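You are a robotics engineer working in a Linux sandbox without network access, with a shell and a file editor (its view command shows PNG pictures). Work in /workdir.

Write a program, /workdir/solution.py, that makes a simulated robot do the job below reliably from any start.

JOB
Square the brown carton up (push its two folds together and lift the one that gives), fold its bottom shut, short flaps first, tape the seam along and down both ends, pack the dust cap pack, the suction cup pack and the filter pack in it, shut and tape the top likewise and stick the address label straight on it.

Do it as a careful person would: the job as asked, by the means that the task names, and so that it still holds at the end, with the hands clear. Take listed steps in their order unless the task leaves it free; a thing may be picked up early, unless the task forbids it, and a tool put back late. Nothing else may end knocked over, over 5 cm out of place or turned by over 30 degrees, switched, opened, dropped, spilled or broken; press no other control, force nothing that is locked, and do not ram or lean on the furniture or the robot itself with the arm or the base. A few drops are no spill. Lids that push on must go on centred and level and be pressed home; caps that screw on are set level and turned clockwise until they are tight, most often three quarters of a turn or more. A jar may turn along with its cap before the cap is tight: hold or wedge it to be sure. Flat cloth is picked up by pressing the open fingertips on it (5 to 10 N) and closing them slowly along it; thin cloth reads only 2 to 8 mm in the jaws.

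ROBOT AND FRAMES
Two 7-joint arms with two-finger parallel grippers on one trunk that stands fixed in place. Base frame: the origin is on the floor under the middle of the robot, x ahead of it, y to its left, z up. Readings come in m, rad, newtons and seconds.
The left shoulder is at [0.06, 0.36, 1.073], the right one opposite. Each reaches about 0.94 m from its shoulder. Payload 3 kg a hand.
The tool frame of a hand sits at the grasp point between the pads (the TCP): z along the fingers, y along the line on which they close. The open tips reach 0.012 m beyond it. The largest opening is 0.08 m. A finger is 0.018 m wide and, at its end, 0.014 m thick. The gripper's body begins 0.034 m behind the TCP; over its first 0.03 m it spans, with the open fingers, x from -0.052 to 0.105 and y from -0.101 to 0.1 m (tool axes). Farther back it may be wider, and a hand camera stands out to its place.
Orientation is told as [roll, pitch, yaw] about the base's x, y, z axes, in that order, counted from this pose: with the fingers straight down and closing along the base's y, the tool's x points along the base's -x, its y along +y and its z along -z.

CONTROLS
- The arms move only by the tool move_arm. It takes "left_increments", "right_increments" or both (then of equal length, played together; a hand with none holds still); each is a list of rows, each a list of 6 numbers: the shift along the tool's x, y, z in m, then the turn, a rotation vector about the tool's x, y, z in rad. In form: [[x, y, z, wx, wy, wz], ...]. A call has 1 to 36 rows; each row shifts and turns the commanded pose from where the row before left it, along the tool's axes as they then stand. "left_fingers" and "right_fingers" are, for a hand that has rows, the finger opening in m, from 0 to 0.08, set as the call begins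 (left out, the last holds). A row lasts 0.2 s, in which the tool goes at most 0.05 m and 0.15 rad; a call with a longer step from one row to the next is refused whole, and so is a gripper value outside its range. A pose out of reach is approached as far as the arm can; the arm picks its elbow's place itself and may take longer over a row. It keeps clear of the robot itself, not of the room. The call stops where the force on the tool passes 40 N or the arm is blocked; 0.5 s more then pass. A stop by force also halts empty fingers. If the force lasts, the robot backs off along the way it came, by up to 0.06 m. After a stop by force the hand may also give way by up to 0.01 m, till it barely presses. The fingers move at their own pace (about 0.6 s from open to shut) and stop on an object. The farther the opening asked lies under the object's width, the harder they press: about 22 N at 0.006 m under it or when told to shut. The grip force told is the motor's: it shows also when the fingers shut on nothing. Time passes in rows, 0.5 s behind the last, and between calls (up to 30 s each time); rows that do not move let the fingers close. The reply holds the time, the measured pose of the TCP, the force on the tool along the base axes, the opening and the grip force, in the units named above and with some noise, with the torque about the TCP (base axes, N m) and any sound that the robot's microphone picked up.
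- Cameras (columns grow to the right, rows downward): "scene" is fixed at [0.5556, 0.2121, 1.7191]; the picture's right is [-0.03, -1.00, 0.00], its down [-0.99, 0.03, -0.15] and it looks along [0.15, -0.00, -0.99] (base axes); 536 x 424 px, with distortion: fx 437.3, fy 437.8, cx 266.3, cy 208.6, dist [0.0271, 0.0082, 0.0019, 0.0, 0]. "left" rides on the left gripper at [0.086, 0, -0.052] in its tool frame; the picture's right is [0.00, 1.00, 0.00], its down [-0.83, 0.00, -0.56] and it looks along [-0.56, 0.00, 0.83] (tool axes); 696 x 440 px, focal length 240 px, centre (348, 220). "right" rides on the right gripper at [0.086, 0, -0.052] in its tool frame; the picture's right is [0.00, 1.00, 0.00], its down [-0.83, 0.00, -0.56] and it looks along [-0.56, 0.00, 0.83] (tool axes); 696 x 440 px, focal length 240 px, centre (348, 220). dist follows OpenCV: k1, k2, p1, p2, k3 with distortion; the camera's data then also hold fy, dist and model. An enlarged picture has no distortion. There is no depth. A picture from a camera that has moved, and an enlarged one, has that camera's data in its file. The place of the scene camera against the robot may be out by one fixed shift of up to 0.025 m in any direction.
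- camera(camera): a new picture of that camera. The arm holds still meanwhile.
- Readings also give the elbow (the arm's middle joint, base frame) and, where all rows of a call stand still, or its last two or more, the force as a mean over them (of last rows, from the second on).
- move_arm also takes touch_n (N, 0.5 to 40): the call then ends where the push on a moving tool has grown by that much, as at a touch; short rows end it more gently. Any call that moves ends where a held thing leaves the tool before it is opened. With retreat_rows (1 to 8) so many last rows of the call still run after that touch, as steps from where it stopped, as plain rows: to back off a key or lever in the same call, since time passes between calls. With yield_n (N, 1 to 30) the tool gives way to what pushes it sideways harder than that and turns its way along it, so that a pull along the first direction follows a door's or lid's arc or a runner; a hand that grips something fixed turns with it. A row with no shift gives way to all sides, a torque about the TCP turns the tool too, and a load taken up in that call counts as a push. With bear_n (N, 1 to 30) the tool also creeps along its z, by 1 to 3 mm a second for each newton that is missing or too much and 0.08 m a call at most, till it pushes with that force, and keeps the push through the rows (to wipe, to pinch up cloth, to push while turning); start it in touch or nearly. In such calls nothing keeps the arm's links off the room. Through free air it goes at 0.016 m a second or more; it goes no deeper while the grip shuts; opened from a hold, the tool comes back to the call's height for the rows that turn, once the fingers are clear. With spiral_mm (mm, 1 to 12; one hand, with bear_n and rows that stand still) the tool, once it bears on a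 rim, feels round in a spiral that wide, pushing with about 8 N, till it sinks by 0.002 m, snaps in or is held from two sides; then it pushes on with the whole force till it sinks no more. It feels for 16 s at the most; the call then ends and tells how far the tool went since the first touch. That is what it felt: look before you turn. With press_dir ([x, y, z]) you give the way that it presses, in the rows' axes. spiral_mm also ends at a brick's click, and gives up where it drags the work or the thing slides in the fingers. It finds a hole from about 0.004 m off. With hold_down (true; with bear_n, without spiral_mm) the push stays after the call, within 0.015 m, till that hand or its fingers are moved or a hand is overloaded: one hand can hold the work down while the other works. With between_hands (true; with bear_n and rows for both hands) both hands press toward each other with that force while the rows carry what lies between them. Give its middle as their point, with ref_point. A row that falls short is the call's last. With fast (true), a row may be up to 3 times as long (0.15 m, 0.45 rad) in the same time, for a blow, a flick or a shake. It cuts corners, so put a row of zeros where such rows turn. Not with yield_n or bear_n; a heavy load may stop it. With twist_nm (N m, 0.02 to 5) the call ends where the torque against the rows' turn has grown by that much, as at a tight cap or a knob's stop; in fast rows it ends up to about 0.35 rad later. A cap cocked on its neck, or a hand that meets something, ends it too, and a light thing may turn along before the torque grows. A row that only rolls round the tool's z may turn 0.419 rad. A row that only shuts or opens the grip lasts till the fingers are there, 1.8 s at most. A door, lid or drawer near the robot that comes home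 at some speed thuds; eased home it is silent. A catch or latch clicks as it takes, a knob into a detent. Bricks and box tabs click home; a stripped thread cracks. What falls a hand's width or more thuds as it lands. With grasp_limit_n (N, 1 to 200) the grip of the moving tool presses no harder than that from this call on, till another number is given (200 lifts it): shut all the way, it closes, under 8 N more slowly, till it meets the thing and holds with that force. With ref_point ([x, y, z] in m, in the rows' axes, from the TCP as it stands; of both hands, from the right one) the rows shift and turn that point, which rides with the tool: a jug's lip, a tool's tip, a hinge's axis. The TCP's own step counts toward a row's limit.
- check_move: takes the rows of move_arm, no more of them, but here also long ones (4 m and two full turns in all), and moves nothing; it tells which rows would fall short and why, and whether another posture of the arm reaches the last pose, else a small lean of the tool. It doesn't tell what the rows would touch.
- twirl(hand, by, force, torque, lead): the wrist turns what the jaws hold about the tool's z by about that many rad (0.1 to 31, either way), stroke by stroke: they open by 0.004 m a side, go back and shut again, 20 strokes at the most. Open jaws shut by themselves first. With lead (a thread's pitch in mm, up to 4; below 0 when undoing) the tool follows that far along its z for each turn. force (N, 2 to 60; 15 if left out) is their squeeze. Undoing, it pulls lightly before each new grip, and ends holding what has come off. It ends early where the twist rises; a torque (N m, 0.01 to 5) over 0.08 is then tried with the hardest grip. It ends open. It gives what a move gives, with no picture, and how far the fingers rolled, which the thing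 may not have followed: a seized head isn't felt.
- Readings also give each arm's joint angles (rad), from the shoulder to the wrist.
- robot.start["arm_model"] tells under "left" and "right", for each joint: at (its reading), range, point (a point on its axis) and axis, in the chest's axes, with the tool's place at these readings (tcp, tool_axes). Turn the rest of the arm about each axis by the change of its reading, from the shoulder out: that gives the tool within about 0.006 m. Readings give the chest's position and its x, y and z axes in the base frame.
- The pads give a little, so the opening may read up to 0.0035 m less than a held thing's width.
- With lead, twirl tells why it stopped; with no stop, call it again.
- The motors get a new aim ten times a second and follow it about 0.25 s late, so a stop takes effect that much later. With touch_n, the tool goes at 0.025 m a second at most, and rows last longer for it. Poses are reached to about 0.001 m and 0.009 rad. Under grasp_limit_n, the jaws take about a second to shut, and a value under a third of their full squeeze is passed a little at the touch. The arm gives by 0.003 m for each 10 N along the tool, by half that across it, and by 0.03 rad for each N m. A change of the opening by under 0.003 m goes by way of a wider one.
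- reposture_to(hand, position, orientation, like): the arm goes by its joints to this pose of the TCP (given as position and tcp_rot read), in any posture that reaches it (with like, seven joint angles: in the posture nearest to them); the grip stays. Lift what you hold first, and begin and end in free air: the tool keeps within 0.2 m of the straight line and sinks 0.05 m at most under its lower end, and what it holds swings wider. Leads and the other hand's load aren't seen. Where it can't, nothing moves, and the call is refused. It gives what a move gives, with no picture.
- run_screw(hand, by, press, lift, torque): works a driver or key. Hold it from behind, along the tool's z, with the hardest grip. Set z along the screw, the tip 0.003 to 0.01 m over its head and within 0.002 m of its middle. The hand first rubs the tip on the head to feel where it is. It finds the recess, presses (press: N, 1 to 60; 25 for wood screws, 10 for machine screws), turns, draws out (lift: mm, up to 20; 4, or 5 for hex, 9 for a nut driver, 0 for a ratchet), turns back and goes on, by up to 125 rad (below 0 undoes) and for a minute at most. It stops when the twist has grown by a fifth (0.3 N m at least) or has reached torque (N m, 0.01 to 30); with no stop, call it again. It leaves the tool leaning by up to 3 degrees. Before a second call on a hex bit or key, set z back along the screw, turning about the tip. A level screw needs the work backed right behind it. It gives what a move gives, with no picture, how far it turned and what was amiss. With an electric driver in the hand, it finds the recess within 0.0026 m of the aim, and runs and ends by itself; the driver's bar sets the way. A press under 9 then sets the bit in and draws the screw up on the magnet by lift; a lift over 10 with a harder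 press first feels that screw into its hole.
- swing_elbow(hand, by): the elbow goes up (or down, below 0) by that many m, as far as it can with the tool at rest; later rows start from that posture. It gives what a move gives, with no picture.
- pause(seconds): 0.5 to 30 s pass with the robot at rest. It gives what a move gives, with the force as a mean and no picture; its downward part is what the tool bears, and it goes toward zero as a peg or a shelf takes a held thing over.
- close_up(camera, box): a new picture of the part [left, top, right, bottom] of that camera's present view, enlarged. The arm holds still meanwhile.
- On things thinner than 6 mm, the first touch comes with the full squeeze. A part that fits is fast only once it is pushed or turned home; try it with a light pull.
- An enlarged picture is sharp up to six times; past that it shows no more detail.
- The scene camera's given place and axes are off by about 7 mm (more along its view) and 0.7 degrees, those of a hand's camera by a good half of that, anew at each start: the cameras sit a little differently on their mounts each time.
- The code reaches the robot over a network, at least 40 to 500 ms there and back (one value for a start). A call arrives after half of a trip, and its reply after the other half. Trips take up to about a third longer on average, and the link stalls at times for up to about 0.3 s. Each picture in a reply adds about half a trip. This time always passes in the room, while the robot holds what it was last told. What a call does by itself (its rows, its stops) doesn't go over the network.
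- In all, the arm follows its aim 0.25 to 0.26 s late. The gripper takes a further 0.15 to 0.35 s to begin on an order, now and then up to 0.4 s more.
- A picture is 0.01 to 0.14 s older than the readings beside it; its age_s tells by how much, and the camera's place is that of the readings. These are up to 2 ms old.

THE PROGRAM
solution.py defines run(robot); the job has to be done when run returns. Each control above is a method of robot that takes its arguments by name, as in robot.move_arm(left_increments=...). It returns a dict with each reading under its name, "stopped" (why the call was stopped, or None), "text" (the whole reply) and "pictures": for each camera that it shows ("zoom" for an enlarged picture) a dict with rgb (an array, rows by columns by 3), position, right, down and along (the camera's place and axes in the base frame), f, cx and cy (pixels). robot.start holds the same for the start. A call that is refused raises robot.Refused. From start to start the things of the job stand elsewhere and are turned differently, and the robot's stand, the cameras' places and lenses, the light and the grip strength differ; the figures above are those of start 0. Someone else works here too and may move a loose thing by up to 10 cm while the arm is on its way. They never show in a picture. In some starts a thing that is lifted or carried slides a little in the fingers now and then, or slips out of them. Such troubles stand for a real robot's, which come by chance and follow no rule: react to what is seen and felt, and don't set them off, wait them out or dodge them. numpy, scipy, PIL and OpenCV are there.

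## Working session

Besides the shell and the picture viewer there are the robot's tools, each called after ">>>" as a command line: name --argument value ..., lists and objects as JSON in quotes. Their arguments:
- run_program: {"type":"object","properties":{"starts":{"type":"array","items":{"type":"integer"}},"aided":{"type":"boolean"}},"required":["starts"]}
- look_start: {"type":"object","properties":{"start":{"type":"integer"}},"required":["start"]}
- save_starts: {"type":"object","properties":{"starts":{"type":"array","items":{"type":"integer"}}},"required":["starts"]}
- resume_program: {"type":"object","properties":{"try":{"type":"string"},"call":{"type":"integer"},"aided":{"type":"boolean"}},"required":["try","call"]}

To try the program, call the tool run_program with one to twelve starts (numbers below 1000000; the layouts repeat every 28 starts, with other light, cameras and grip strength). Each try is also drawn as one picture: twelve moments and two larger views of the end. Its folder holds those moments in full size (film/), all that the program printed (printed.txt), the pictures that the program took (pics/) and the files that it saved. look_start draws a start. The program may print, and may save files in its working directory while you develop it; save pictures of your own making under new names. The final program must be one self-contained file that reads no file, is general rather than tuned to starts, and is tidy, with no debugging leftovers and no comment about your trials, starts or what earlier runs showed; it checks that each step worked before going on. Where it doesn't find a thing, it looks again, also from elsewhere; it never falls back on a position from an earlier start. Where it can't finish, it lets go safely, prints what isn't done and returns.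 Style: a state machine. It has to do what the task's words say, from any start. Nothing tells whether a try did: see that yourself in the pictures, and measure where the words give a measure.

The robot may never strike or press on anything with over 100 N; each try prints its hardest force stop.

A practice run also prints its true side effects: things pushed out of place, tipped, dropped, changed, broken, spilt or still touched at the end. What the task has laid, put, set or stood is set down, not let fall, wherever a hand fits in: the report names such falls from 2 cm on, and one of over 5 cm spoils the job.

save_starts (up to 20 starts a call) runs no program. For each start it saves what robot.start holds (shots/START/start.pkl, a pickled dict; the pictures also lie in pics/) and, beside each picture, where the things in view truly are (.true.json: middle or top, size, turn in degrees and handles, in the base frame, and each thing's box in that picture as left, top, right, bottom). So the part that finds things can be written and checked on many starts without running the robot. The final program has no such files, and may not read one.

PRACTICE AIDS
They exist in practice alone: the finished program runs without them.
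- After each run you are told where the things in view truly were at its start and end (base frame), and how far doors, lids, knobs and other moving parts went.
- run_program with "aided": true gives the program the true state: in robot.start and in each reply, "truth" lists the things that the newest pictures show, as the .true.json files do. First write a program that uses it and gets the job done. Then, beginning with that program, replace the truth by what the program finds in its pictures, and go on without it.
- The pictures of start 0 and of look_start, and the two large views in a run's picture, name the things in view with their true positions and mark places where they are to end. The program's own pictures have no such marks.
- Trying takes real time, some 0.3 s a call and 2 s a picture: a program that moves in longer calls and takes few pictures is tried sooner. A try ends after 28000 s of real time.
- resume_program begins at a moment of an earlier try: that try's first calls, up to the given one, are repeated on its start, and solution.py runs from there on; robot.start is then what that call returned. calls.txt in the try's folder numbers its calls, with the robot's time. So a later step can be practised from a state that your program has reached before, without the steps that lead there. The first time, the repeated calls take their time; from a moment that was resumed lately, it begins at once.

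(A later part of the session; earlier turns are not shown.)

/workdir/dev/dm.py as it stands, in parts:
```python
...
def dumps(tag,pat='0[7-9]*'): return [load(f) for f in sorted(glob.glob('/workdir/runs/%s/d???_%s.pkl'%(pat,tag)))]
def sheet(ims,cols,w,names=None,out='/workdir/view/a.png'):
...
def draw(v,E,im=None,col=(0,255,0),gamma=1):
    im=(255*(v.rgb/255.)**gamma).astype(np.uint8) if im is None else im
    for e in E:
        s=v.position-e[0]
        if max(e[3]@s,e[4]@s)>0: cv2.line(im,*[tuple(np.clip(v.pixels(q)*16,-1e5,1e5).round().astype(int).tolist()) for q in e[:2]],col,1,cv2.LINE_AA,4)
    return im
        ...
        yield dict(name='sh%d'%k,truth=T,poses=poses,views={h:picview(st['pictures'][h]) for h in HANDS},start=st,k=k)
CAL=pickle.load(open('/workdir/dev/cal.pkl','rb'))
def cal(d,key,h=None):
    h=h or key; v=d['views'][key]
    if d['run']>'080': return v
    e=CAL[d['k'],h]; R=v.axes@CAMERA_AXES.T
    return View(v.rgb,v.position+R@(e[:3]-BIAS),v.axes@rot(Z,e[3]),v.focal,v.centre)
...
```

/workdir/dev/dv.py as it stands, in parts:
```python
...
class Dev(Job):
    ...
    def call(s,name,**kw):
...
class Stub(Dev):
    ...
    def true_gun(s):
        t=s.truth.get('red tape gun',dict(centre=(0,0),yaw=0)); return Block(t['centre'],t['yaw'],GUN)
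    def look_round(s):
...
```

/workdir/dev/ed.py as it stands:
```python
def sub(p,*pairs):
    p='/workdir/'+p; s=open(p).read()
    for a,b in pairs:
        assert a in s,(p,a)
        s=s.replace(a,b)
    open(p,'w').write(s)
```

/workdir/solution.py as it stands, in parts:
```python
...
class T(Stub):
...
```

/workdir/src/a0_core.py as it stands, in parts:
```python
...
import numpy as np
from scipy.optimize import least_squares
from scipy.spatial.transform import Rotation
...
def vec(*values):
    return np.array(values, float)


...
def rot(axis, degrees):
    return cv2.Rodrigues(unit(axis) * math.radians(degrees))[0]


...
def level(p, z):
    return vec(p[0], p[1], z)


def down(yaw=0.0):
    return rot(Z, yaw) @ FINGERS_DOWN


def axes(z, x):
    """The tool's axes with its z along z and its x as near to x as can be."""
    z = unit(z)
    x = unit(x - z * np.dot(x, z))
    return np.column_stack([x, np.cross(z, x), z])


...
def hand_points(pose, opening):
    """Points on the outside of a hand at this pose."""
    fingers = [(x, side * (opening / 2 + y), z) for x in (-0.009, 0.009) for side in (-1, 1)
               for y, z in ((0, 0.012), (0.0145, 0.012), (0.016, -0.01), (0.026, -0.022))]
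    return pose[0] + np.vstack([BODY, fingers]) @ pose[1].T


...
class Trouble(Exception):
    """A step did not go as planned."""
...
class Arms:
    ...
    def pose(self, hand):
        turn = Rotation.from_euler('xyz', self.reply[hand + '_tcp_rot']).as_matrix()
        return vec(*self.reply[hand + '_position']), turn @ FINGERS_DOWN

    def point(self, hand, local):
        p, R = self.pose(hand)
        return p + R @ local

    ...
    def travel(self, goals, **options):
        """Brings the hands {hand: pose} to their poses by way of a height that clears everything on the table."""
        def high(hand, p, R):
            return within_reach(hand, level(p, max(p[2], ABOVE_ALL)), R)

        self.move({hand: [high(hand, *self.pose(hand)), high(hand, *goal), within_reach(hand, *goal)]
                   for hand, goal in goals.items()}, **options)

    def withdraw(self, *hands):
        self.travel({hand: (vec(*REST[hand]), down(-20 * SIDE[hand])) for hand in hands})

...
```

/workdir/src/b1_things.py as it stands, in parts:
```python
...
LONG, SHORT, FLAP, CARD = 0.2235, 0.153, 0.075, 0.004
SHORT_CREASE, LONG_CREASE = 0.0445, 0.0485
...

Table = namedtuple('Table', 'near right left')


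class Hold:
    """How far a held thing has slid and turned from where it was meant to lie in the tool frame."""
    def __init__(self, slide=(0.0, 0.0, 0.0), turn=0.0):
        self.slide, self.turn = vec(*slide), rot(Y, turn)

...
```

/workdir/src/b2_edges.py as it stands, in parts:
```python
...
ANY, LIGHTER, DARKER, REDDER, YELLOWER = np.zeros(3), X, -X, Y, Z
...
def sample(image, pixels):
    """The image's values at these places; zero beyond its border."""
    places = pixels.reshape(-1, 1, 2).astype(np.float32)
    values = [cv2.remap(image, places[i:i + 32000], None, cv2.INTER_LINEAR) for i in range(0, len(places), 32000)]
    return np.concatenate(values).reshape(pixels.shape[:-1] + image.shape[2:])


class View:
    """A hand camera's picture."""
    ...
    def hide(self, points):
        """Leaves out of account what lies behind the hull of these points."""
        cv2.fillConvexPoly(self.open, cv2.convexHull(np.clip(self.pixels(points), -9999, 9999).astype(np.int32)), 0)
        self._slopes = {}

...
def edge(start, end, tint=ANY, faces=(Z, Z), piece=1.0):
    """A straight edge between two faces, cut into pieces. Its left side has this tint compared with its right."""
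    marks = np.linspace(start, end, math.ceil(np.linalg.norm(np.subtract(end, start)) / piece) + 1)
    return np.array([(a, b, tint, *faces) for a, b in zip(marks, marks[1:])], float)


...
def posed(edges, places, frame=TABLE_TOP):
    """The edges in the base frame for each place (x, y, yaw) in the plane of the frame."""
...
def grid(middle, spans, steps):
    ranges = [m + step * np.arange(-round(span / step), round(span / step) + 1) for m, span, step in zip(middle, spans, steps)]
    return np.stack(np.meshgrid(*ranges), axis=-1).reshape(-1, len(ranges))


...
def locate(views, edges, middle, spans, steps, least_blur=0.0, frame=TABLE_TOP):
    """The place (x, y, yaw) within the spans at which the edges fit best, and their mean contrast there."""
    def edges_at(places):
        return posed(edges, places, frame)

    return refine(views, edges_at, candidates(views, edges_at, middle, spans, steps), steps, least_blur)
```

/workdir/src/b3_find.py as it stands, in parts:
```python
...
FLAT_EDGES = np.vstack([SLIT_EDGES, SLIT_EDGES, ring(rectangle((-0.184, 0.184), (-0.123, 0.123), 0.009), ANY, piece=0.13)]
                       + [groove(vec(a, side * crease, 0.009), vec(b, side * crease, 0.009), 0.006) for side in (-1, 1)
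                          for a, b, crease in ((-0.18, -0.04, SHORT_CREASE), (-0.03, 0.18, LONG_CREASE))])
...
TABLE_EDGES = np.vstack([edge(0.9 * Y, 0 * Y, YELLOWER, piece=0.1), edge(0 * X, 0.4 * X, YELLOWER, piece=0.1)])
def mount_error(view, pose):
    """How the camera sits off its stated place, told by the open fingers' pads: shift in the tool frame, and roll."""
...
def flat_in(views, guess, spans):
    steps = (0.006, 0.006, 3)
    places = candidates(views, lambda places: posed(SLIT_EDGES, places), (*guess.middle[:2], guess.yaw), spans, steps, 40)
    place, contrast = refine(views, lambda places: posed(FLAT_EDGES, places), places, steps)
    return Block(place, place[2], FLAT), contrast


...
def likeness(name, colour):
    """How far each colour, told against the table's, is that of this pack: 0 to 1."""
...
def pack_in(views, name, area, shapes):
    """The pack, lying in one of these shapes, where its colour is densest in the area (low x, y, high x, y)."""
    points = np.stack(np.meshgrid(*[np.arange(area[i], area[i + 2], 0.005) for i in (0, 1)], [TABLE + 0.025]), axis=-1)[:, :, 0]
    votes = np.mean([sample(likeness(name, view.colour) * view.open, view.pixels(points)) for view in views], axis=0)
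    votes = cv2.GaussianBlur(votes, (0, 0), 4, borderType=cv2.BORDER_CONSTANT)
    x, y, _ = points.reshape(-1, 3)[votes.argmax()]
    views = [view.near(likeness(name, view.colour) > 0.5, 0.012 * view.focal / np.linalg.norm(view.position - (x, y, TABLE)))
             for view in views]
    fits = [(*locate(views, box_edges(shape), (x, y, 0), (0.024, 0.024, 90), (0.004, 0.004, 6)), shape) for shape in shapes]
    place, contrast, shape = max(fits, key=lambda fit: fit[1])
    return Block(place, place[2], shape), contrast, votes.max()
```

```bash
cd /workdir; cat >> src/b3_find.py <<'E'


def hold_in(view, pose, edges, guess, spans):
    """How a held thing lies between the fingers, from its edges as they lie in the tool frame when it has not moved."""
    edges = edges.copy()
    edges[:, [0, 1, 3, 4]] = edges[:, [0, 1, 3, 4]][..., [2, 0, 1]]
    middle = (guess.slide[2], guess.slide[0], guess.angle)
    (z, x, angle), contrast = locate([view], edges, middle, spans, (0.002, 0.002, 2), frame=(pose[0], pose[1][:, [2, 0, 1]]))
    return Hold((x, 0, z), angle), contrast


def tape_shows(views, point, across):
    """Whether the tape covers this point of a face: it is yellower than the card on both sides of it, or it gleams."""
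    def colour(view, offsets):
        return np.median(sample(view.colour, view.pixels(point + np.outer(offsets, across))), axis=0)

    steps = [colour(view, np.linspace(-0.014, 0.014, 15)) - (colour(view, -BESIDE_TAPE) + colour(view, BESIDE_TAPE)) / 2 for view in views]
    return any(step[2] > 0.15 or step[0] > 0.25 for step in steps)


BESIDE_TAPE = np.linspace(0.036, 0.055, 9)
E
cat > src/b4_sight.py <<'E'


# ---------------------------------------------------------------- looking

# Places (x, y, z, yaw) from which the hands see the whole table.
OVERVIEWS = ({'left': (0.6, 0.47, 1.08, 0), 'right': (0.6, 0.03, 1.08, 0)},
             {'left': (0.72, 0.33, 1.08, -80), 'right': (0.66, -0.16, 1.08, 60)},
             {'left': (0.62, 0.68, 1.1, -20), 'right': (0.66, 0.05, 1.1, 165)})
NEAR = (0.11, 0.11, 30)
FINGER = ((-0.002, 0.014), (0.017, 0.014), (-0.002, -0.008), (0.04, -0.034), (0.01, -0.034))


def side_axes(hand, across, toward, slant):
    """A hand at its side of the carton, pointing along `toward` and inward, its camera outside."""
    outward = SIDE[hand] * across
    return axes(toward * sin(slant) - outward * cos(slant), outward)


def apart(one, other):
    return np.linalg.norm((one.middle - other.middle)[:2])


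class Sight(Arms):

    def __init__(self, robot):
        super().__init__(robot)
        self.mount = {hand: np.zeros(4) for hand in HANDS}
        self.wood = {hand: np.zeros(3, np.float32) for hand in HANDS}
        self.table = None

    def view(self, hand, hide_fingers=True):
        """A new picture from that hand, with colours told against the table's and the hands left out."""
        picture = self.call('camera', camera=hand)['pictures'][hand]
        p, R = self.pose(hand)
        view = View(picture['rgb'], vec(*picture['position']) + R @ self.mount[hand][:3],
                    np.column_stack([picture[key] for key in ('right', 'down', 'along')]) @ rot(Z, self.mount[hand][3]),
                    picture['f'], vec(picture['cx'], picture['cy']))
        view.colour -= self.wood[hand]
        for side in (-1, 1) if hide_fingers else ():
            view.hide(p + np.array([(x, side * (self.gap(hand) / 2 + y), z) for x in (-0.013, 0.013) for y, z in FINGER]) @ R.T)
        other = HANDS[hand == 'left']
        for part in np.split(hand_points(self.pose(other), self.gap(other)), [len(BODY)]):
            view.hide(part)
        return view

    def overview(self, places, hands=HANDS):
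        self.travel({hand: (vec(*places[hand][:3]), down(places[hand][3])) for hand in hands}, fingers=0.08)
        return [self.view(hand) for hand in hands]

    def calibrate(self):
        """Measures how each camera sits on its hand, finds the table, and notes the table's colour in each camera."""
        waiting = list(HANDS)
        for places in OVERVIEWS:
            self.overview(places, [])
        
E
python3 - <<'E'
s=open('/workdir/src/b4_sight.py').read()
s=s[:s.index('    def calibrate')]+'''    def calibrate(self, hand):
        """Measures how that hand's camera sits on it."""
        self.mount[hand] = np.zeros(4)
        for places in OVERVIEWS:
            self.travel({hand: (vec(*places[hand][:3]), down(places[hand][3]))}, fingers=0.08)
            error = mount_error(self.view(hand, False), self.pose(hand))
            if error is not None:
                self.mount[hand] = error
                return
        raise Trouble(f'the {hand} camera does not show its fingers')

    def search(self, what, fit, least, hands=HANDS, seen=()):
        """Tries the views at hand, then looks over the table from one side after another, until the fit is good."""
        for places in (None,) * bool(seen) + OVERVIEWS:
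            found, contrast = fit(self.overview(places, hands) if places else seen)
            if contrast > least:
                return found
        raise Trouble(f'the {what} is not to be seen')

    def track(self, what, guess, look, fit, least, hands=HANDS):
        """Looks at a thing from near; follows it if it has been moved, and searches for it if it is gone."""
        for _ in range(4):
            found, contrast = fit(look(guess), guess, NEAR)
            if contrast < least:
                found = self.search(what, lambda views: fit(views, guess, (0.17, 0.22, 50)), 0.7 * least, hands)
            elif apart(found, guess) < 0.04 and abs(found.yaw - guess.yaw) < 15:
                return found
            guess = found
        raise Trouble(f'the {what} is not to be seen clearly')

    def find_table(self, views):
        def fit(views):
            return locate(views, TABLE_EDGES, (0.55, -0.18, 0), (0.15, 0.15, 0), (0.01, 0.01, 1), 0.003)

        near, right, _ = self.search('table', fit, 0.12, seen=views)
        self.table = Table(near, right, right + TABLE_LENGTH)
        points = grid((near + 0.18, right + 0.5, TABLE), (0.15, 0.45, 0), (0.01, 0.01, 1))
        for hand, view in zip(HANDS, views):
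            pixels = view.pixels(points)
            wood = np.median(sample(view.colour, pixels)[sample(view.open, pixels) > 0.99], axis=0) * np.float32([0, 1, 1])
            self.wood[hand] += wood
            view.colour -= wood

    def find_flat(self, guess):
        def look(flat):
            self.travel({'left': (level(flat.middle - 0.1 * X, 1.02), down())}, fingers=0.08)
            return [self.view('left')]

        return self.track('flat carton', guess, look, flat_in, 0.2)

    def look_at(self, carton, hands=HANDS):
        self.travel({hand: (level(carton.hull.at(0, SIDE[hand] * 0.12), TABLE + carton.size[2] + 0.16),
                            side_axes(hand, carton.across, -Z, 90)) for hand in hands}, fingers=0.08)
        return [self.view(hand) for hand in hands]

    def find_carton(self, guess, hands=HANDS):
        return self.track('carton', guess, lambda carton: self.look_at(carton, hands), carton_in, 0.17, hands)

    def missing_tape(self, carton):
        """The names of the faces on which the tape does not show all along."""
        top, missing = carton.at(up=LONG_CREASE + CARD / 2), []
        views = self.look_at(carton)
        if not all(tape_shows(views, top + along * carton.along, carton.across) for along in np.linspace(-0.1, 0.1, 9)):
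            missing.append('seam')
        self.withdraw('right')
        for name, way in (('near end', -1), ('far end', 1)):
            self.travel({'left': (level(carton.at(way * 0.13), top[2] + 0.06), down(carton.yaw - 90 - way * 90))})
            views = [self.view('left')]
            if not all(tape_shows(views, top + way * (LONG + CARD) / 2 * carton.along - depth * Z, carton.across) for depth in (0.015, 0.035)):
                missing.append(name)
        return missing
'''
open('/workdir/src/b4_sight.py','w').write(s)
import sys; sys.path.insert(0,'/workdir/dev')
from ed import sub
sub('src/b1_things.py',("self.slide, self.turn = vec(*slide), rot(Y, turn)","self.slide, self.angle, self.turn = vec(*slide), turn, rot(Y, turn)"),
("Table = namedtuple('Table', 'near right left')","Table = namedtuple('Table', 'near right left')\nTABLE_LENGTH = 1.2"))
sub('src/b2_edges.py',("""        cv2.fillConvexPoly(self.open, cv2.convexHull(np.clip(self.pixels(points), -9999, 9999).astype(np.int32)), 0)
        self._slopes = {}""","""        points = points[(points - self.position) @ self.axes[:, 2] > 0.02]
        if len(points) > 2:
            cv2.fillConvexPoly(self.open, cv2.convexHull(self.pixels(points).astype(np.int32)), 0)
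            self._slopes = {}"""))
sub('src/b3_find.py',("posed(FLAT_EDGES, places), places, steps)","posed(FLAT_EDGES, places), places, steps, 0.0012 * len(views))"),
("(0.004, 0.004, 6)), shape)","(0.004, 0.004, 6), 0.0005 * len(views)), shape)"))
E
cd /tmp; cat > t7.py <<'E'
import sys; sys.path.insert(0,'/workdir/dev')
from dm import *
def HE(h,e): return np.vstack([edge(vec(.115,-.0108,h),vec(e,-.0108,h),-REDDER,(-Z,-Z),.02),edge(vec(.115,.0108,h),vec(e,.0108,h),REDDER,(-Z,-Z),.02)]+3*[edge(vec(e,-.007,h),vec(e,.007,h),-REDDER,(-Z,-Z))])
ims=[]
for d in dumps('handle*','07[79]*'):
    v=cal(d,'left'); p,R=d['poses']['left']; g=d['truth'].get('red tape gun'); 
    c=R.T@(g['centre']-p); hh=R.T@(g['handles'][0]-p); dd=hh-c; sig=-math.degrees(math.atan2(dd[2],dd[0]))
    E=HE(-.006,-.015)
    H,s=hold_in(v,(p,R),E,Hold(turn=-12 if d['run']>'079' else 0),(.014,.02,30))
    print(d['name'],d['tag'],(H.slide*1000).round(1),round(H.angle,1),round(s,2),'true',((c-rot(Y,sig)@vec(-.037,.019,.004))*1000).round(1),round(sig,1),g['tilt'])
    W=E.copy(); W[:,:2]=p+(H.slide+E[:,:2]@H.turn.T)@R.T; W[:,3:]=-R[:,2]; ims.append(draw(v,W,gamma=.6))
sheet(ims[-12:],4,440)
E
python3 t7.py
```

```text
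077s10/121 handle0 [-20.1   0.   -6.5] 12.5 0.16 true [ 0.3 -1.3 -5.6] -0.2 0
077s10/125 handle [-17.6   0.   15.4] 6.7 0.09 true [ 0.4 -1.4 -5.5] -0.1 90
077s10/153 handle [-22.7   0.   -5.4] 18.2 0.08 true [-0.8 -1.1 -5.6] 5.1 6
077s18/147 handle0 [-26.   0.  -7.] 8.1 0.13 true [ 1.1 -2.  -6.7] -0.1 0
077s18/151 handle [-1.   0.  18.2] 16.9 0.28 true [-0.5 -0.7 -6. ] 17.0 107
077s23/124 handle0 [-22.3   0.   -5.5] 11.9 0.19 true [ 2.8 -2.1 -5.4] 0.0 0
077s23/128 handle [-21.2   0.   -0.9] 17.2 0.09 true [ 2.6 -1.8 -5.9] 8.4 98
077s3/143 handle0 [-17.2   0.   -4.3] 21.3 0.14 true [-0.1 -1.6 -3.6] 0.0 0
077s3/147 handle [-21.6   0.   -3. ] 21.5 0.06 true [ 0.3 -1.6 -4.4] -0.1 90
077s3/175 handle [-21.1   0.   -1.7] 21.1 0.07 true [-0.7 -1.3 -2.2] 0.3 0
077s6/142 handle0 [-11.   0.  17.] 3.7 0.12 true [ 1.5 -2.  -5.8] 0.1 0
077s6/146 handle [19.3  0.  14.2] 2.1 0.07 true [ 1.4 -2.3 -6. ] 0.4 90
077s6/174 handle [24.6  0.  17. ] 8.8 0.11 true [ 1.  -2.  -5.8] 1.1 1
079s0/010 handle0 [ 3.5  0.  -7.9] 21.2 0.09 true [-0.4 -1.9 -0.2] -12.1 0
079s0/011 handle [  7.2   0.  -10. ] 20.4 0.09 true [-0.4 -1.9 -0.2] -12.1 0
079s0/015 handle [-12.2   0.   -8. ] 21.9 0.07 true [-0.4 -2.1  0.2] -11.9 91
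079s0/023 handle [-21.6   0.   16.3] -13.4 0.1 true [-1.2 -1.4 -0.5] -11.5 1
079s0/034 handle0 [ 5.7  0.  -8.9] 20.4 0.08 true [ 0.7 -1.9  0.2] -12.1 0
079s0/035 handle [ 4.8  0.  -7.4] 21.1 0.07 true [ 0.7 -1.9  0.2] -12.1 0
079s0/039 handle [ 21.1   0.  -14.3] 11.4 0.06 true [-0.5 -2.5  0.3] -12.0 90
079s0/047 handle [-18.1   0.   17. ] -37.4 0.09 true [-0.6 -1.9  0.3] -11.0 0
079s5/015 handle0 [-4.3  0.  17.8] -18.8 0.16 true [ 0.  -1.1 -0.5] -12.0 0
079s5/016 handle [-6.6  0.  17.3] -16.7 0.16 true [ 0.  -1.1 -0.5] -12.0 0
079s5/020 handle [14.3  0.  17.4] 19.4 0.15 true [ 0.1 -1.5  1.1] 20.6 122
079s5/029 handle [17.   0.  19.8] 22.0 0.18 true [-0.5 -1.7  0.7] 20.6 32
079s5/040 handle0 [-6.8  0.  18.1] -45.6 0.1 true [-0.3 -1.4 -1.8] -11.8 0
079s5/041 handle [-26.    0.   15.6] -48.0 0.1 true [-0.3 -1.4 -1.8] -11.8 0
079s5/045 handle [14.   0.  19.2] 16.2 0.11 true [-1.2 -1.7  0. ] 20.5 122
079s5/054 handle [-25.5   0.    7.8] 5.5 0.19 true [-2.  -1.8  1. ] 20.5 32
```

View /workdir/view/a.png

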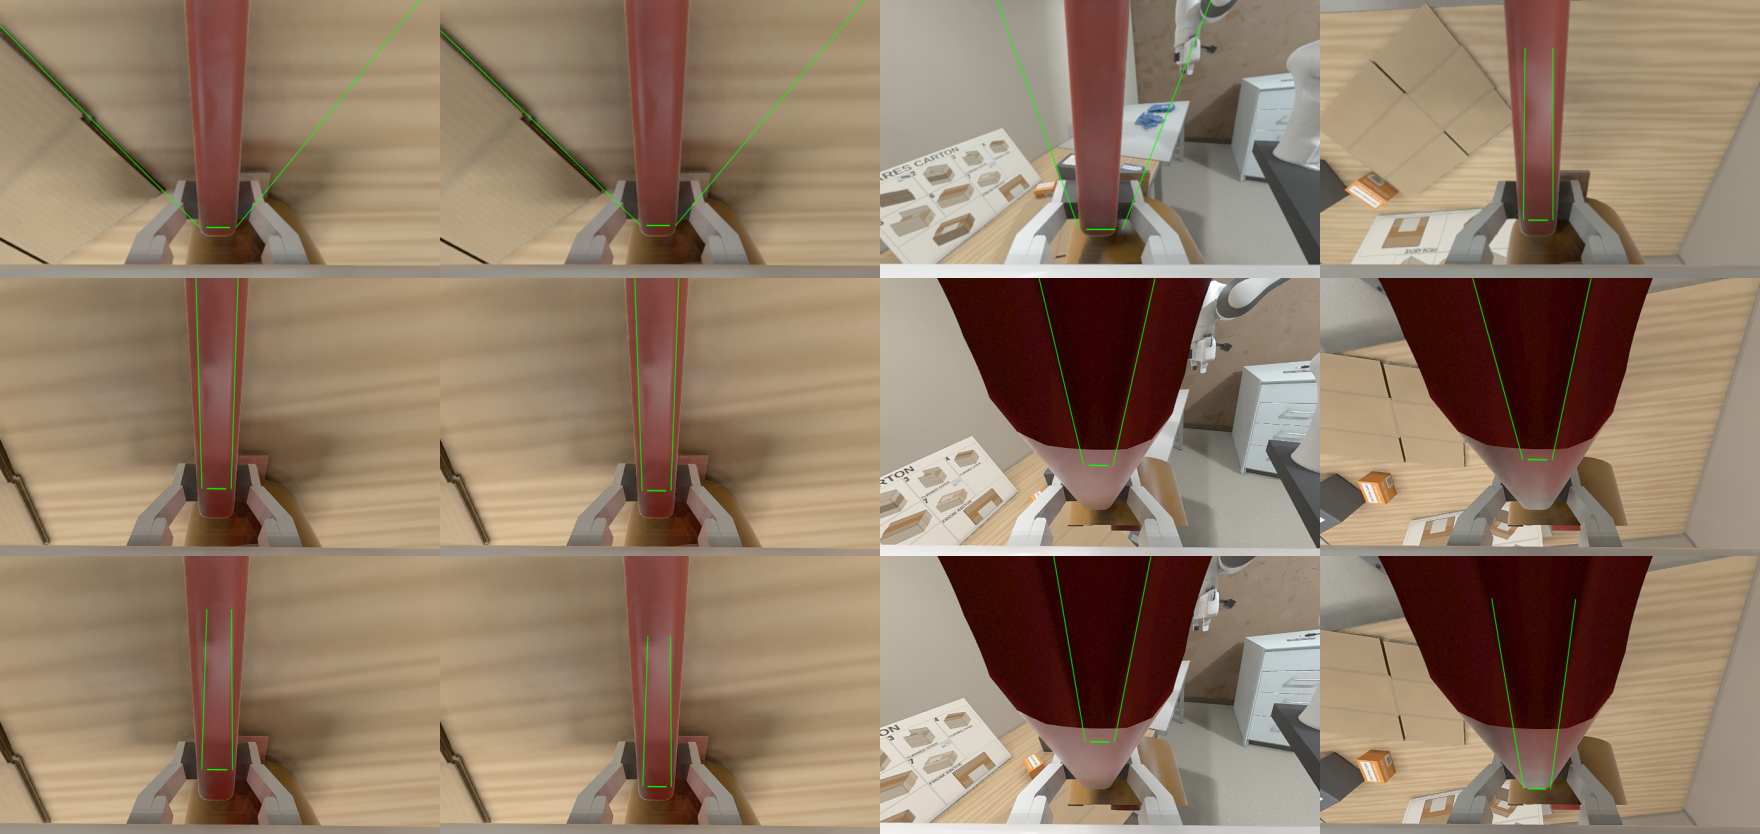

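```bash
cd /tmp; cat > t7.py <<'E'
import sys; sys.path.insert(0,'/workdir/dev')
from dm import *
def HE(h,e,sg=1): return np.vstack([edge(vec(.105,-.011,h),vec(e+.004,-.011,h),REDDER,(-Z,-Z),.02),edge(vec(.105,.011,h),vec(e+.004,.011,h),-REDDER,(-Z,-Z),.02)]+3*[edge(vec(e,-.007,h-.002),vec(e,.007,h-.002),sg*REDDER,(-Z,-Z))])
ims=[];A=[]
for d in dumps('handle*','07[79]*'):
    v=cal(d,'left'); p,R=d['poses']['left']; g=d['truth'].get('red tape gun'); 
    c=R.T@(g['centre']-p); hh=R.T@(g['handles'][0]-p); dd=hh-c; sig=-math.degrees(math.atan2(dd[2],dd[0]))
    E=HE(-.003,-.015)
    H,s=hold_in(v,(p,R),E,Hold(turn=-12 if d['run']>'079' else 0),(.014,.02,36))
    tr=(c-rot(Y,sig)@vec(-.037,.019,.004))*1000
    print(d['name'],d['tag'],(H.slide*1000-tr).round(1)[[0,2]],round(H.angle-sig,1),round(s,2),'true',round(sig,1))
    W=E.copy(); W[:,:2]=p+(H.slide+E[:,:2]@H.turn.T)@R.T; W[:,3:]=-R[:,2]; ims.append(draw(v,W,gamma=.6))
sheet(ims[1::4],4,440)
E
python3 t7.py
```

```text
077s10/121 handle0 [-3.6  4.1] 5.8 0.31 true -0.2
077s10/125 handle [-4.8 -4.9] -1.1 0.39 true -0.1
077s10/153 handle [-8.7  5. ] 7.0 0.26 true 5.1
077s18/147 handle0 [-24.5   1.1] 3.5 0.44 true -0.1
077s18/151 handle [-14.3  23.7] 16.4 0.42 true 17.0
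077s23/124 handle0 [-5.8  0.5] 2.7 0.37 true 0.0
077s23/128 handle [-9.   4.5] 2.5 0.26 true 8.4
077s3/143 handle0 [-19.4   1.6] 1.5 0.41 true 0.0
077s3/147 handle [-5.3 -3.6] -0.7 0.47 true -0.1
077s3/175 handle [-16.1   0.2] -0.3 0.44 true 0.3
077s6/142 handle0 [-0.7  1.7] 4.4 0.36 true 0.1
077s6/146 handle [-10.6  -2. ] 3.6 0.31 true 0.4
077s6/174 handle [-4.3  3.9] 6.7 0.3 true 1.1
079s0/010 handle0 [-8.5 -1. ] 1.8 0.59 true -12.1
079s0/011 handle [-9.  -0.9] 2.1 0.58 true -12.1
079s0/015 handle [-0.8 -4.4] 5.1 0.35 true -11.9
079s0/023 handle [-8.4 -0.7] 1.8 0.58 true -11.5
079s0/034 handle0 [-9.8 -0.7] 2.1 0.58 true -12.1
079s0/035 handle [-9.3 -0.9] 1.9 0.58 true -12.1
079s0/039 handle [-0.2 -4.4] 5.0 0.32 true -12.0
079s0/047 handle [-10.4  -0.3] 2.4 0.59 true -11.0
079s5/015 handle0 [-10.8  -0.4] 2.2 0.56 true -12.0
079s5/016 handle [-9.6 -0.7] 1.5 0.57 true -12.0
079s5/020 handle [-9. -4.] -0.9 0.25 true 20.6
079s5/029 handle [-0.9 -1.4] 2.6 0.23 true 20.6
079s5/040 handle0 [-11.   -1.4] 2.2 0.61 true -11.8
079s5/041 handle [-11.   -1.4] 2.2 0.62 true -11.8
079s5/045 handle [-4.1 -4.7] -1.5 0.22 true 20.5
079s5/054 handle [ 0.1 -3.2] 2.1 0.22 true 20.5
```

View /workdir/view/a.png

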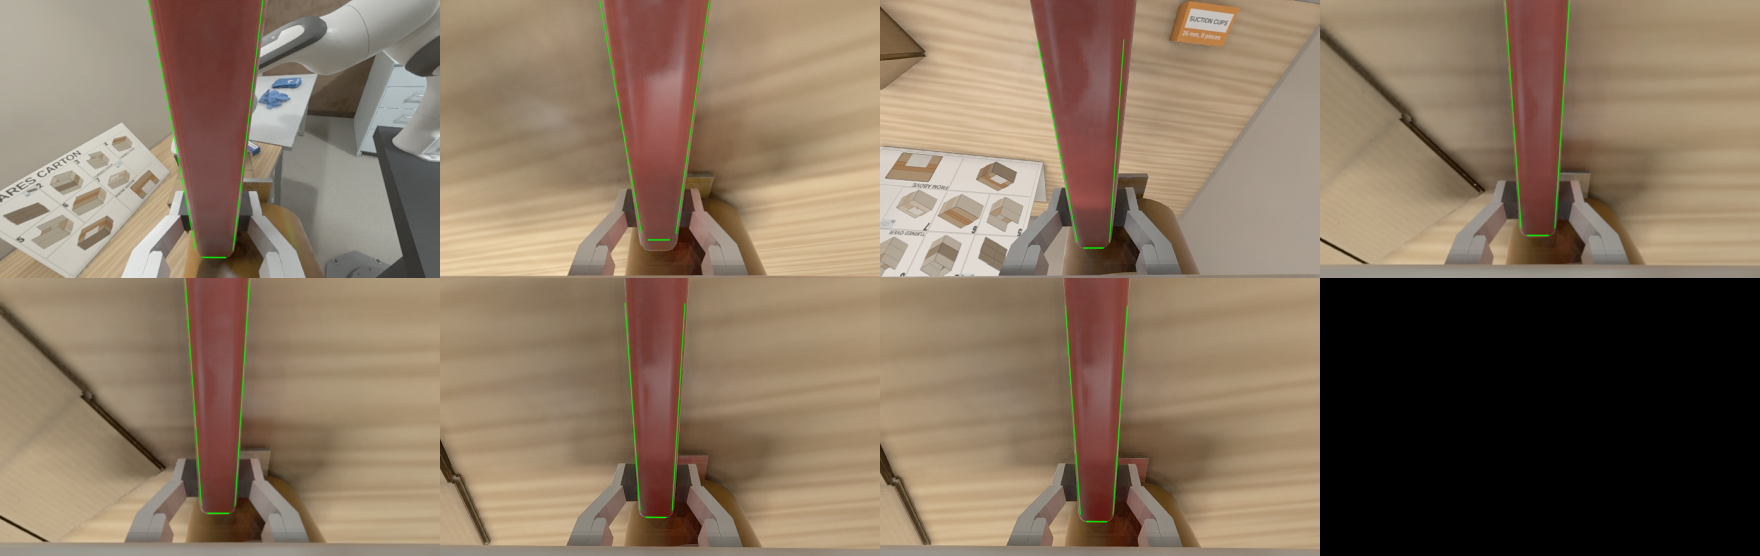

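```bash
cd /workdir; cat >> src/b3_find.py <<'E'


def handle_in(view, pose):
    """How the tape gun lies in the fingers: the nearer its red handle is to the camera, the wider it looks."""
    _, patches = cv2.connectedComponents(np.uint8(likeness('dust cap pack', view.colour) > 0.5))
    middle = patches[100:300, 330:366]
    if np.mean(middle > 0) < 0.5:
        return None
    handle = patches == np.bincount(middle[middle > 0]).argmax()
    change = np.linalg.norm(np.gradient(cv2.blur(view.rgb.astype(np.float32), (1, 7)), axis=1), axis=2) ** 2

    def border(row, column):
        columns = np.arange(column - 4, column + 5).clip(0, change.shape[1] - 1)
        return np.average(columns, weights=change[row, columns] + 1e-6)

    def ray(column, row):
        return pose[1].T @ view.axes @ vec(*(vec(column, row) - view.centre) / view.focal, 1)

    camera, points = pose[1].T @ (view.position - pose[0]), []
    for row in np.flatnonzero(handle[:280].any(axis=1))[5::5]:
        left, right = (border(row, column) for column in np.flatnonzero(handle[row])[[0, -1]])
        points.append(camera + ray((left + right) / 2, row) * view.focal * HANDLE_WIDTH / max(right - left, 1))
    x, _, z = np.transpose(points)
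    slope, height = theilslopes(z, x)[0], 0.0
    height = np.median(z - slope * x) - HANDLE_RIM
    end = ray(view.centre[0], np.flatnonzero(handle.sum(axis=1) > 20)[-1])
    end = camera + end * (height + HANDLE_END[2] + slope * camera[0] - camera[2]) / (end[2] - slope * end[0])
    angle = -math.degrees(math.atan(slope))
    return Hold((end - rot(Y, angle) @ HANDLE_END) * (1, 0, 1), angle)


HANDLE_WIDTH, HANDLE_RIM, HANDLE_END = 0.022, -0.003, vec(-0.016, 0, -0.005)
E
sed -i 's/^from scipy.optimize import least_squares/from scipy.stats import theilslopes/' src/a0_core.py
cd /tmp; cat > t7.py <<'E'
import sys; sys.path.insert(0,'/workdir/dev')
from dm import *
for d in dumps('handle*','07[79]*'):
    v=cal(d,'left'); v.colour-=np.float32([0,.26,.4]); p,R=d['poses']['left']; g=d['truth'].get('red tape gun'); 
    c=R.T@(g['centre']-p); hh=R.T@(g['handles'][0]-p); dd=hh-c; sig=-math.degrees(math.atan2(dd[2],dd[0]))
    H=handle_in(v,(p,R))
    tr=Hold(c-rot(Y,sig)@vec(-.037,.019,.004),sig)
    print(d['name'],d['tag'],H and ((H.slide-tr.slide)*1000).round(1)[[0,2]],H and round(H.angle-sig,1),H and ((H.point(ROLLER)-tr.point(ROLLER))*1000).round(1)[[0,2]],'true',round(sig,1))
E
python3 t7.py
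```

```text
077s10/121 handle0 [-18.9  -5.4] -0.5 [-18.9  -6.8] true -0.2
077s10/125 handle [-3.4 -4.6] -0.1 [-3.4 -4.9] true -0.1
077s10/153 handle [ 8.9 -5.7] 0.9 [ 9.2 -2.8] true 5.1
077s18/147 handle0 [-38.8  -5.5] -0.4 [-38.8  -6.7] true -0.1
077s18/151 handle [ 73.1 -27.1] -28.5 [  66.9 -114.9] true 17.0
077s23/124 handle0 [-7.8 -5.3] -1.2 [-7.8 -9.2] true 0.0
077s23/128 handle [13.8 -6.8] -0.7 [13.5 -8.9] true 8.4
077s3/143 handle0 [-49.7  -4.4] -0.4 [-49.8  -5.5] true 0.0
077s3/147 handle [-2.5 -4. ] -0.3 [-2.5 -4.8] true -0.1
077s3/175 handle [-5.1 -3.5] -0.0 [-5.1 -3.6] true 0.3
077s6/142 handle0 [-44.8  -4.7] 0.0 [-44.8  -4.6] true 0.1
077s6/146 handle [-1.1 -3.4] 0.5 [-1.  -1.9] true 0.4
077s6/174 handle [-5.  -4.5] 0.1 [-5.  -4.1] true 1.1
079s0/010 handle0 [-0.8 -4. ] -0.5 [-0.5 -5.5] true -12.1
079s0/011 handle [-0.3 -3.8] -0.4 [-0.1 -5.2] true -12.1
079s0/015 handle [-0.5 -2.8] 1.0 [-1.1  0.4] true -11.9
079s0/023 handle [-0.9 -3.1] 0.4 [-1.1 -2. ] true -11.5
079s0/034 handle0 [-0.7 -3.6] -0.5 [-0.4 -5.1] true -12.1
079s0/035 handle [-0.1 -3.5] -0.5 [ 0.1 -5. ] true -12.1
079s0/039 handle [-0.5 -2.8] 0.9 [-1.  -0.1] true -12.0
079s0/047 handle [-0.8 -3.4] -0.2 [-0.7 -4. ] true -11.0
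079s5/015 handle0 [-26.4  -9.6] -0.5 [-26.1 -11. ] true -12.0
079s5/016 handle [-26.7  -9.6] -0.4 [-26.5 -10.7] true -12.0
079s5/020 handle [ 77.1 -37.1] -19.6 [ 64.4 -96.4] true 20.6
079s5/029 handle [ 79.2 -36.5] -19.4 [ 66.5 -95.3] true 20.6
079s5/040 handle0 [-24.7  -9.7] -0.6 [-24.3 -11.5] true -11.8
079s5/041 handle [-24.8  -9.7] -0.6 [-24.4 -11.4] true -11.8
079s5/045 handle [ 78.1 -36.9] -19.9 [ 65.4 -97.3] true 20.5
079s5/054 handle [ 80.8 -37.2] -20.4 [ 68.1 -99.2] true 20.5
```

```bash
cd /tmp; cat > t8.py <<'E'
import sys; sys.path.insert(0,'/workdir/dev')
from dm import *
ims=[];n=[]
for d in dumps('handle*','07[79]*'):
    if d['name'] not in '077s10/121 077s10/125 077s10/153 077s18/147 077s23/128 077s3/143 077s6/142 079s0/015 079s5/015'.split(): continue
    v=cal(d,'left'); v.colour-=np.float32([0,.26,.4]); c=v.colour[290:430,290:400]
    ims.append(np.vstack([255*(v.rgb[290:430,290:400]/255.)**.5,np.dstack([(c[...,1]-c[...,2])*170]*3)])); n.append(d['name'])
sheet(ims,9,190,n)
E
python3 t8.py
```

```text
(no output)
```

View /workdir/view/a.png

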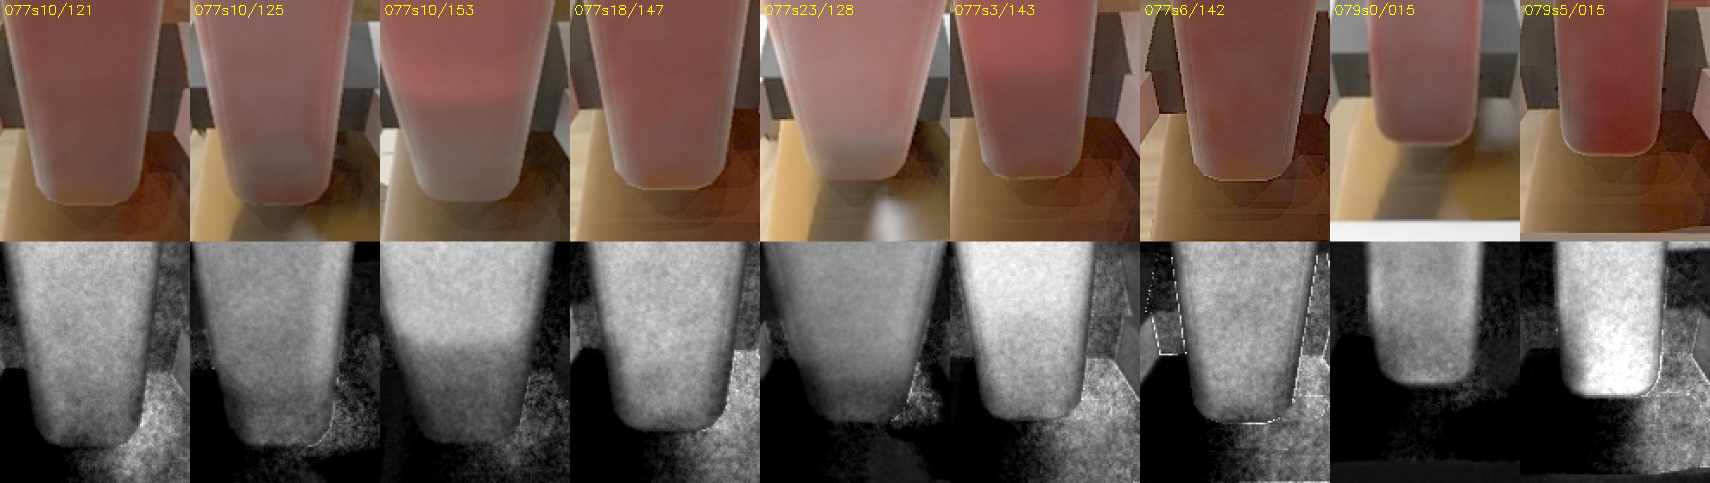

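```bash
cd /workdir; python3 - <<'E'
import sys; sys.path.insert(0,'/workdir/dev')
from ed import sub
sub('src/b3_find.py',("""    slope, height = theilslopes(z, x)[0], 0.0
""","""    slope = theilslopes(z, x)[0]
"""),("""    end = ray(view.centre[0], np.flatnonzero(handle.sum(axis=1) > 20)[-1])
""","""    column = round((left + right) / 2)
    blue = np.log(view.rgb[300:412, column - 10:column + 11, 2].mean(axis=1) + 12)
    end = ray(column, 302 + (blue[:-4] - blue[4:]).argmax())
"""),("0.022, -0.003, vec(-0.016, 0, -0.005)","0.022, -0.0068, vec(-0.0135, 0, -0.0088)"))
E
cd /tmp; python3 t7.py
```

```text
077s10/121 handle0 [-6.2 -1.5] -0.5 [-6.2 -2.9] true -0.2
077s10/125 handle [-9.8 -0.8] -0.1 [-9.8 -1.1] true -0.1
077s10/153 handle [-13.3   0.5] 0.9 [-13.    3.4] true 5.1
077s18/147 handle0 [-7.8 -1.4] -0.4 [-7.8 -2.6] true -0.1
077s18/151 handle [ 68.6 -24.2] -28.5 [  62.3 -112. ] true 17.0
077s23/124 handle0 [-6.8 -1.5] -1.2 [-6.8 -5.3] true 0.0
077s23/128 handle [-7.6 -0. ] -0.7 [-8.  -2.2] true 8.4
077s3/143 handle0 [-8.1 -0.4] -0.4 [-8.1 -1.5] true 0.0
077s3/147 handle [-8.6 -0.2] -0.3 [-8.7 -1.1] true -0.1
077s3/175 handle [-10.5   0.3] -0.0 [-10.5   0.2] true 0.3
077s6/142 handle0 [-8.3 -1. ] 0.0 [-8.3 -0.9] true 0.1
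077s6/146 handle [-9.3  0.5] 0.5 [-9.2  2. ] true 0.4
077s6/174 handle [-10.4  -0.6] 0.1 [-10.4  -0.2] true 1.1
079s0/010 handle0 [-5.1 -1.1] -0.5 [-4.8 -2.6] true -12.1
079s0/011 handle [-5.2 -1. ] -0.4 [-5.  -2.4] true -12.1
079s0/015 handle [-6.   0.1] 1.0 [-6.6  3.2] true -11.9
079s0/023 handle [-5.8 -0.2] 0.4 [-6.   0.9] true -11.5
079s0/034 handle0 [-5.6 -0.8] -0.5 [-5.3 -2.3] true -12.1
079s0/035 handle [-5.6 -0.8] -0.5 [-5.3 -2.3] true -12.1
079s0/039 handle [-6. -0.] 0.9 [-6.5  2.7] true -12.0
079s0/047 handle [-6.3 -0.7] -0.2 [-6.2 -1.2] true -11.0
079s5/015 handle0 [-4.8 -0.9] -0.5 [-4.5 -2.4] true -12.0
079s5/016 handle [-5.  -0.9] -0.4 [-4.8 -2. ] true -12.0
079s5/020 handle [ 71.  -33.2] -19.6 [ 58.3 -92.5] true 20.6
079s5/029 handle [ 70.8 -32.5] -19.4 [ 58.  -91.4] true 20.6
079s5/040 handle0 [-5.5 -1.6] -0.6 [-5.2 -3.4] true -11.8
079s5/041 handle [-5.6 -1.6] -0.6 [-5.2 -3.3] true -11.8
079s5/045 handle [ 72. -33.] -19.9 [ 59.3 -93.4] true 20.5
079s5/054 handle [ 72.9 -33.4] -20.4 [ 60.1 -95.4] true 20.5
```

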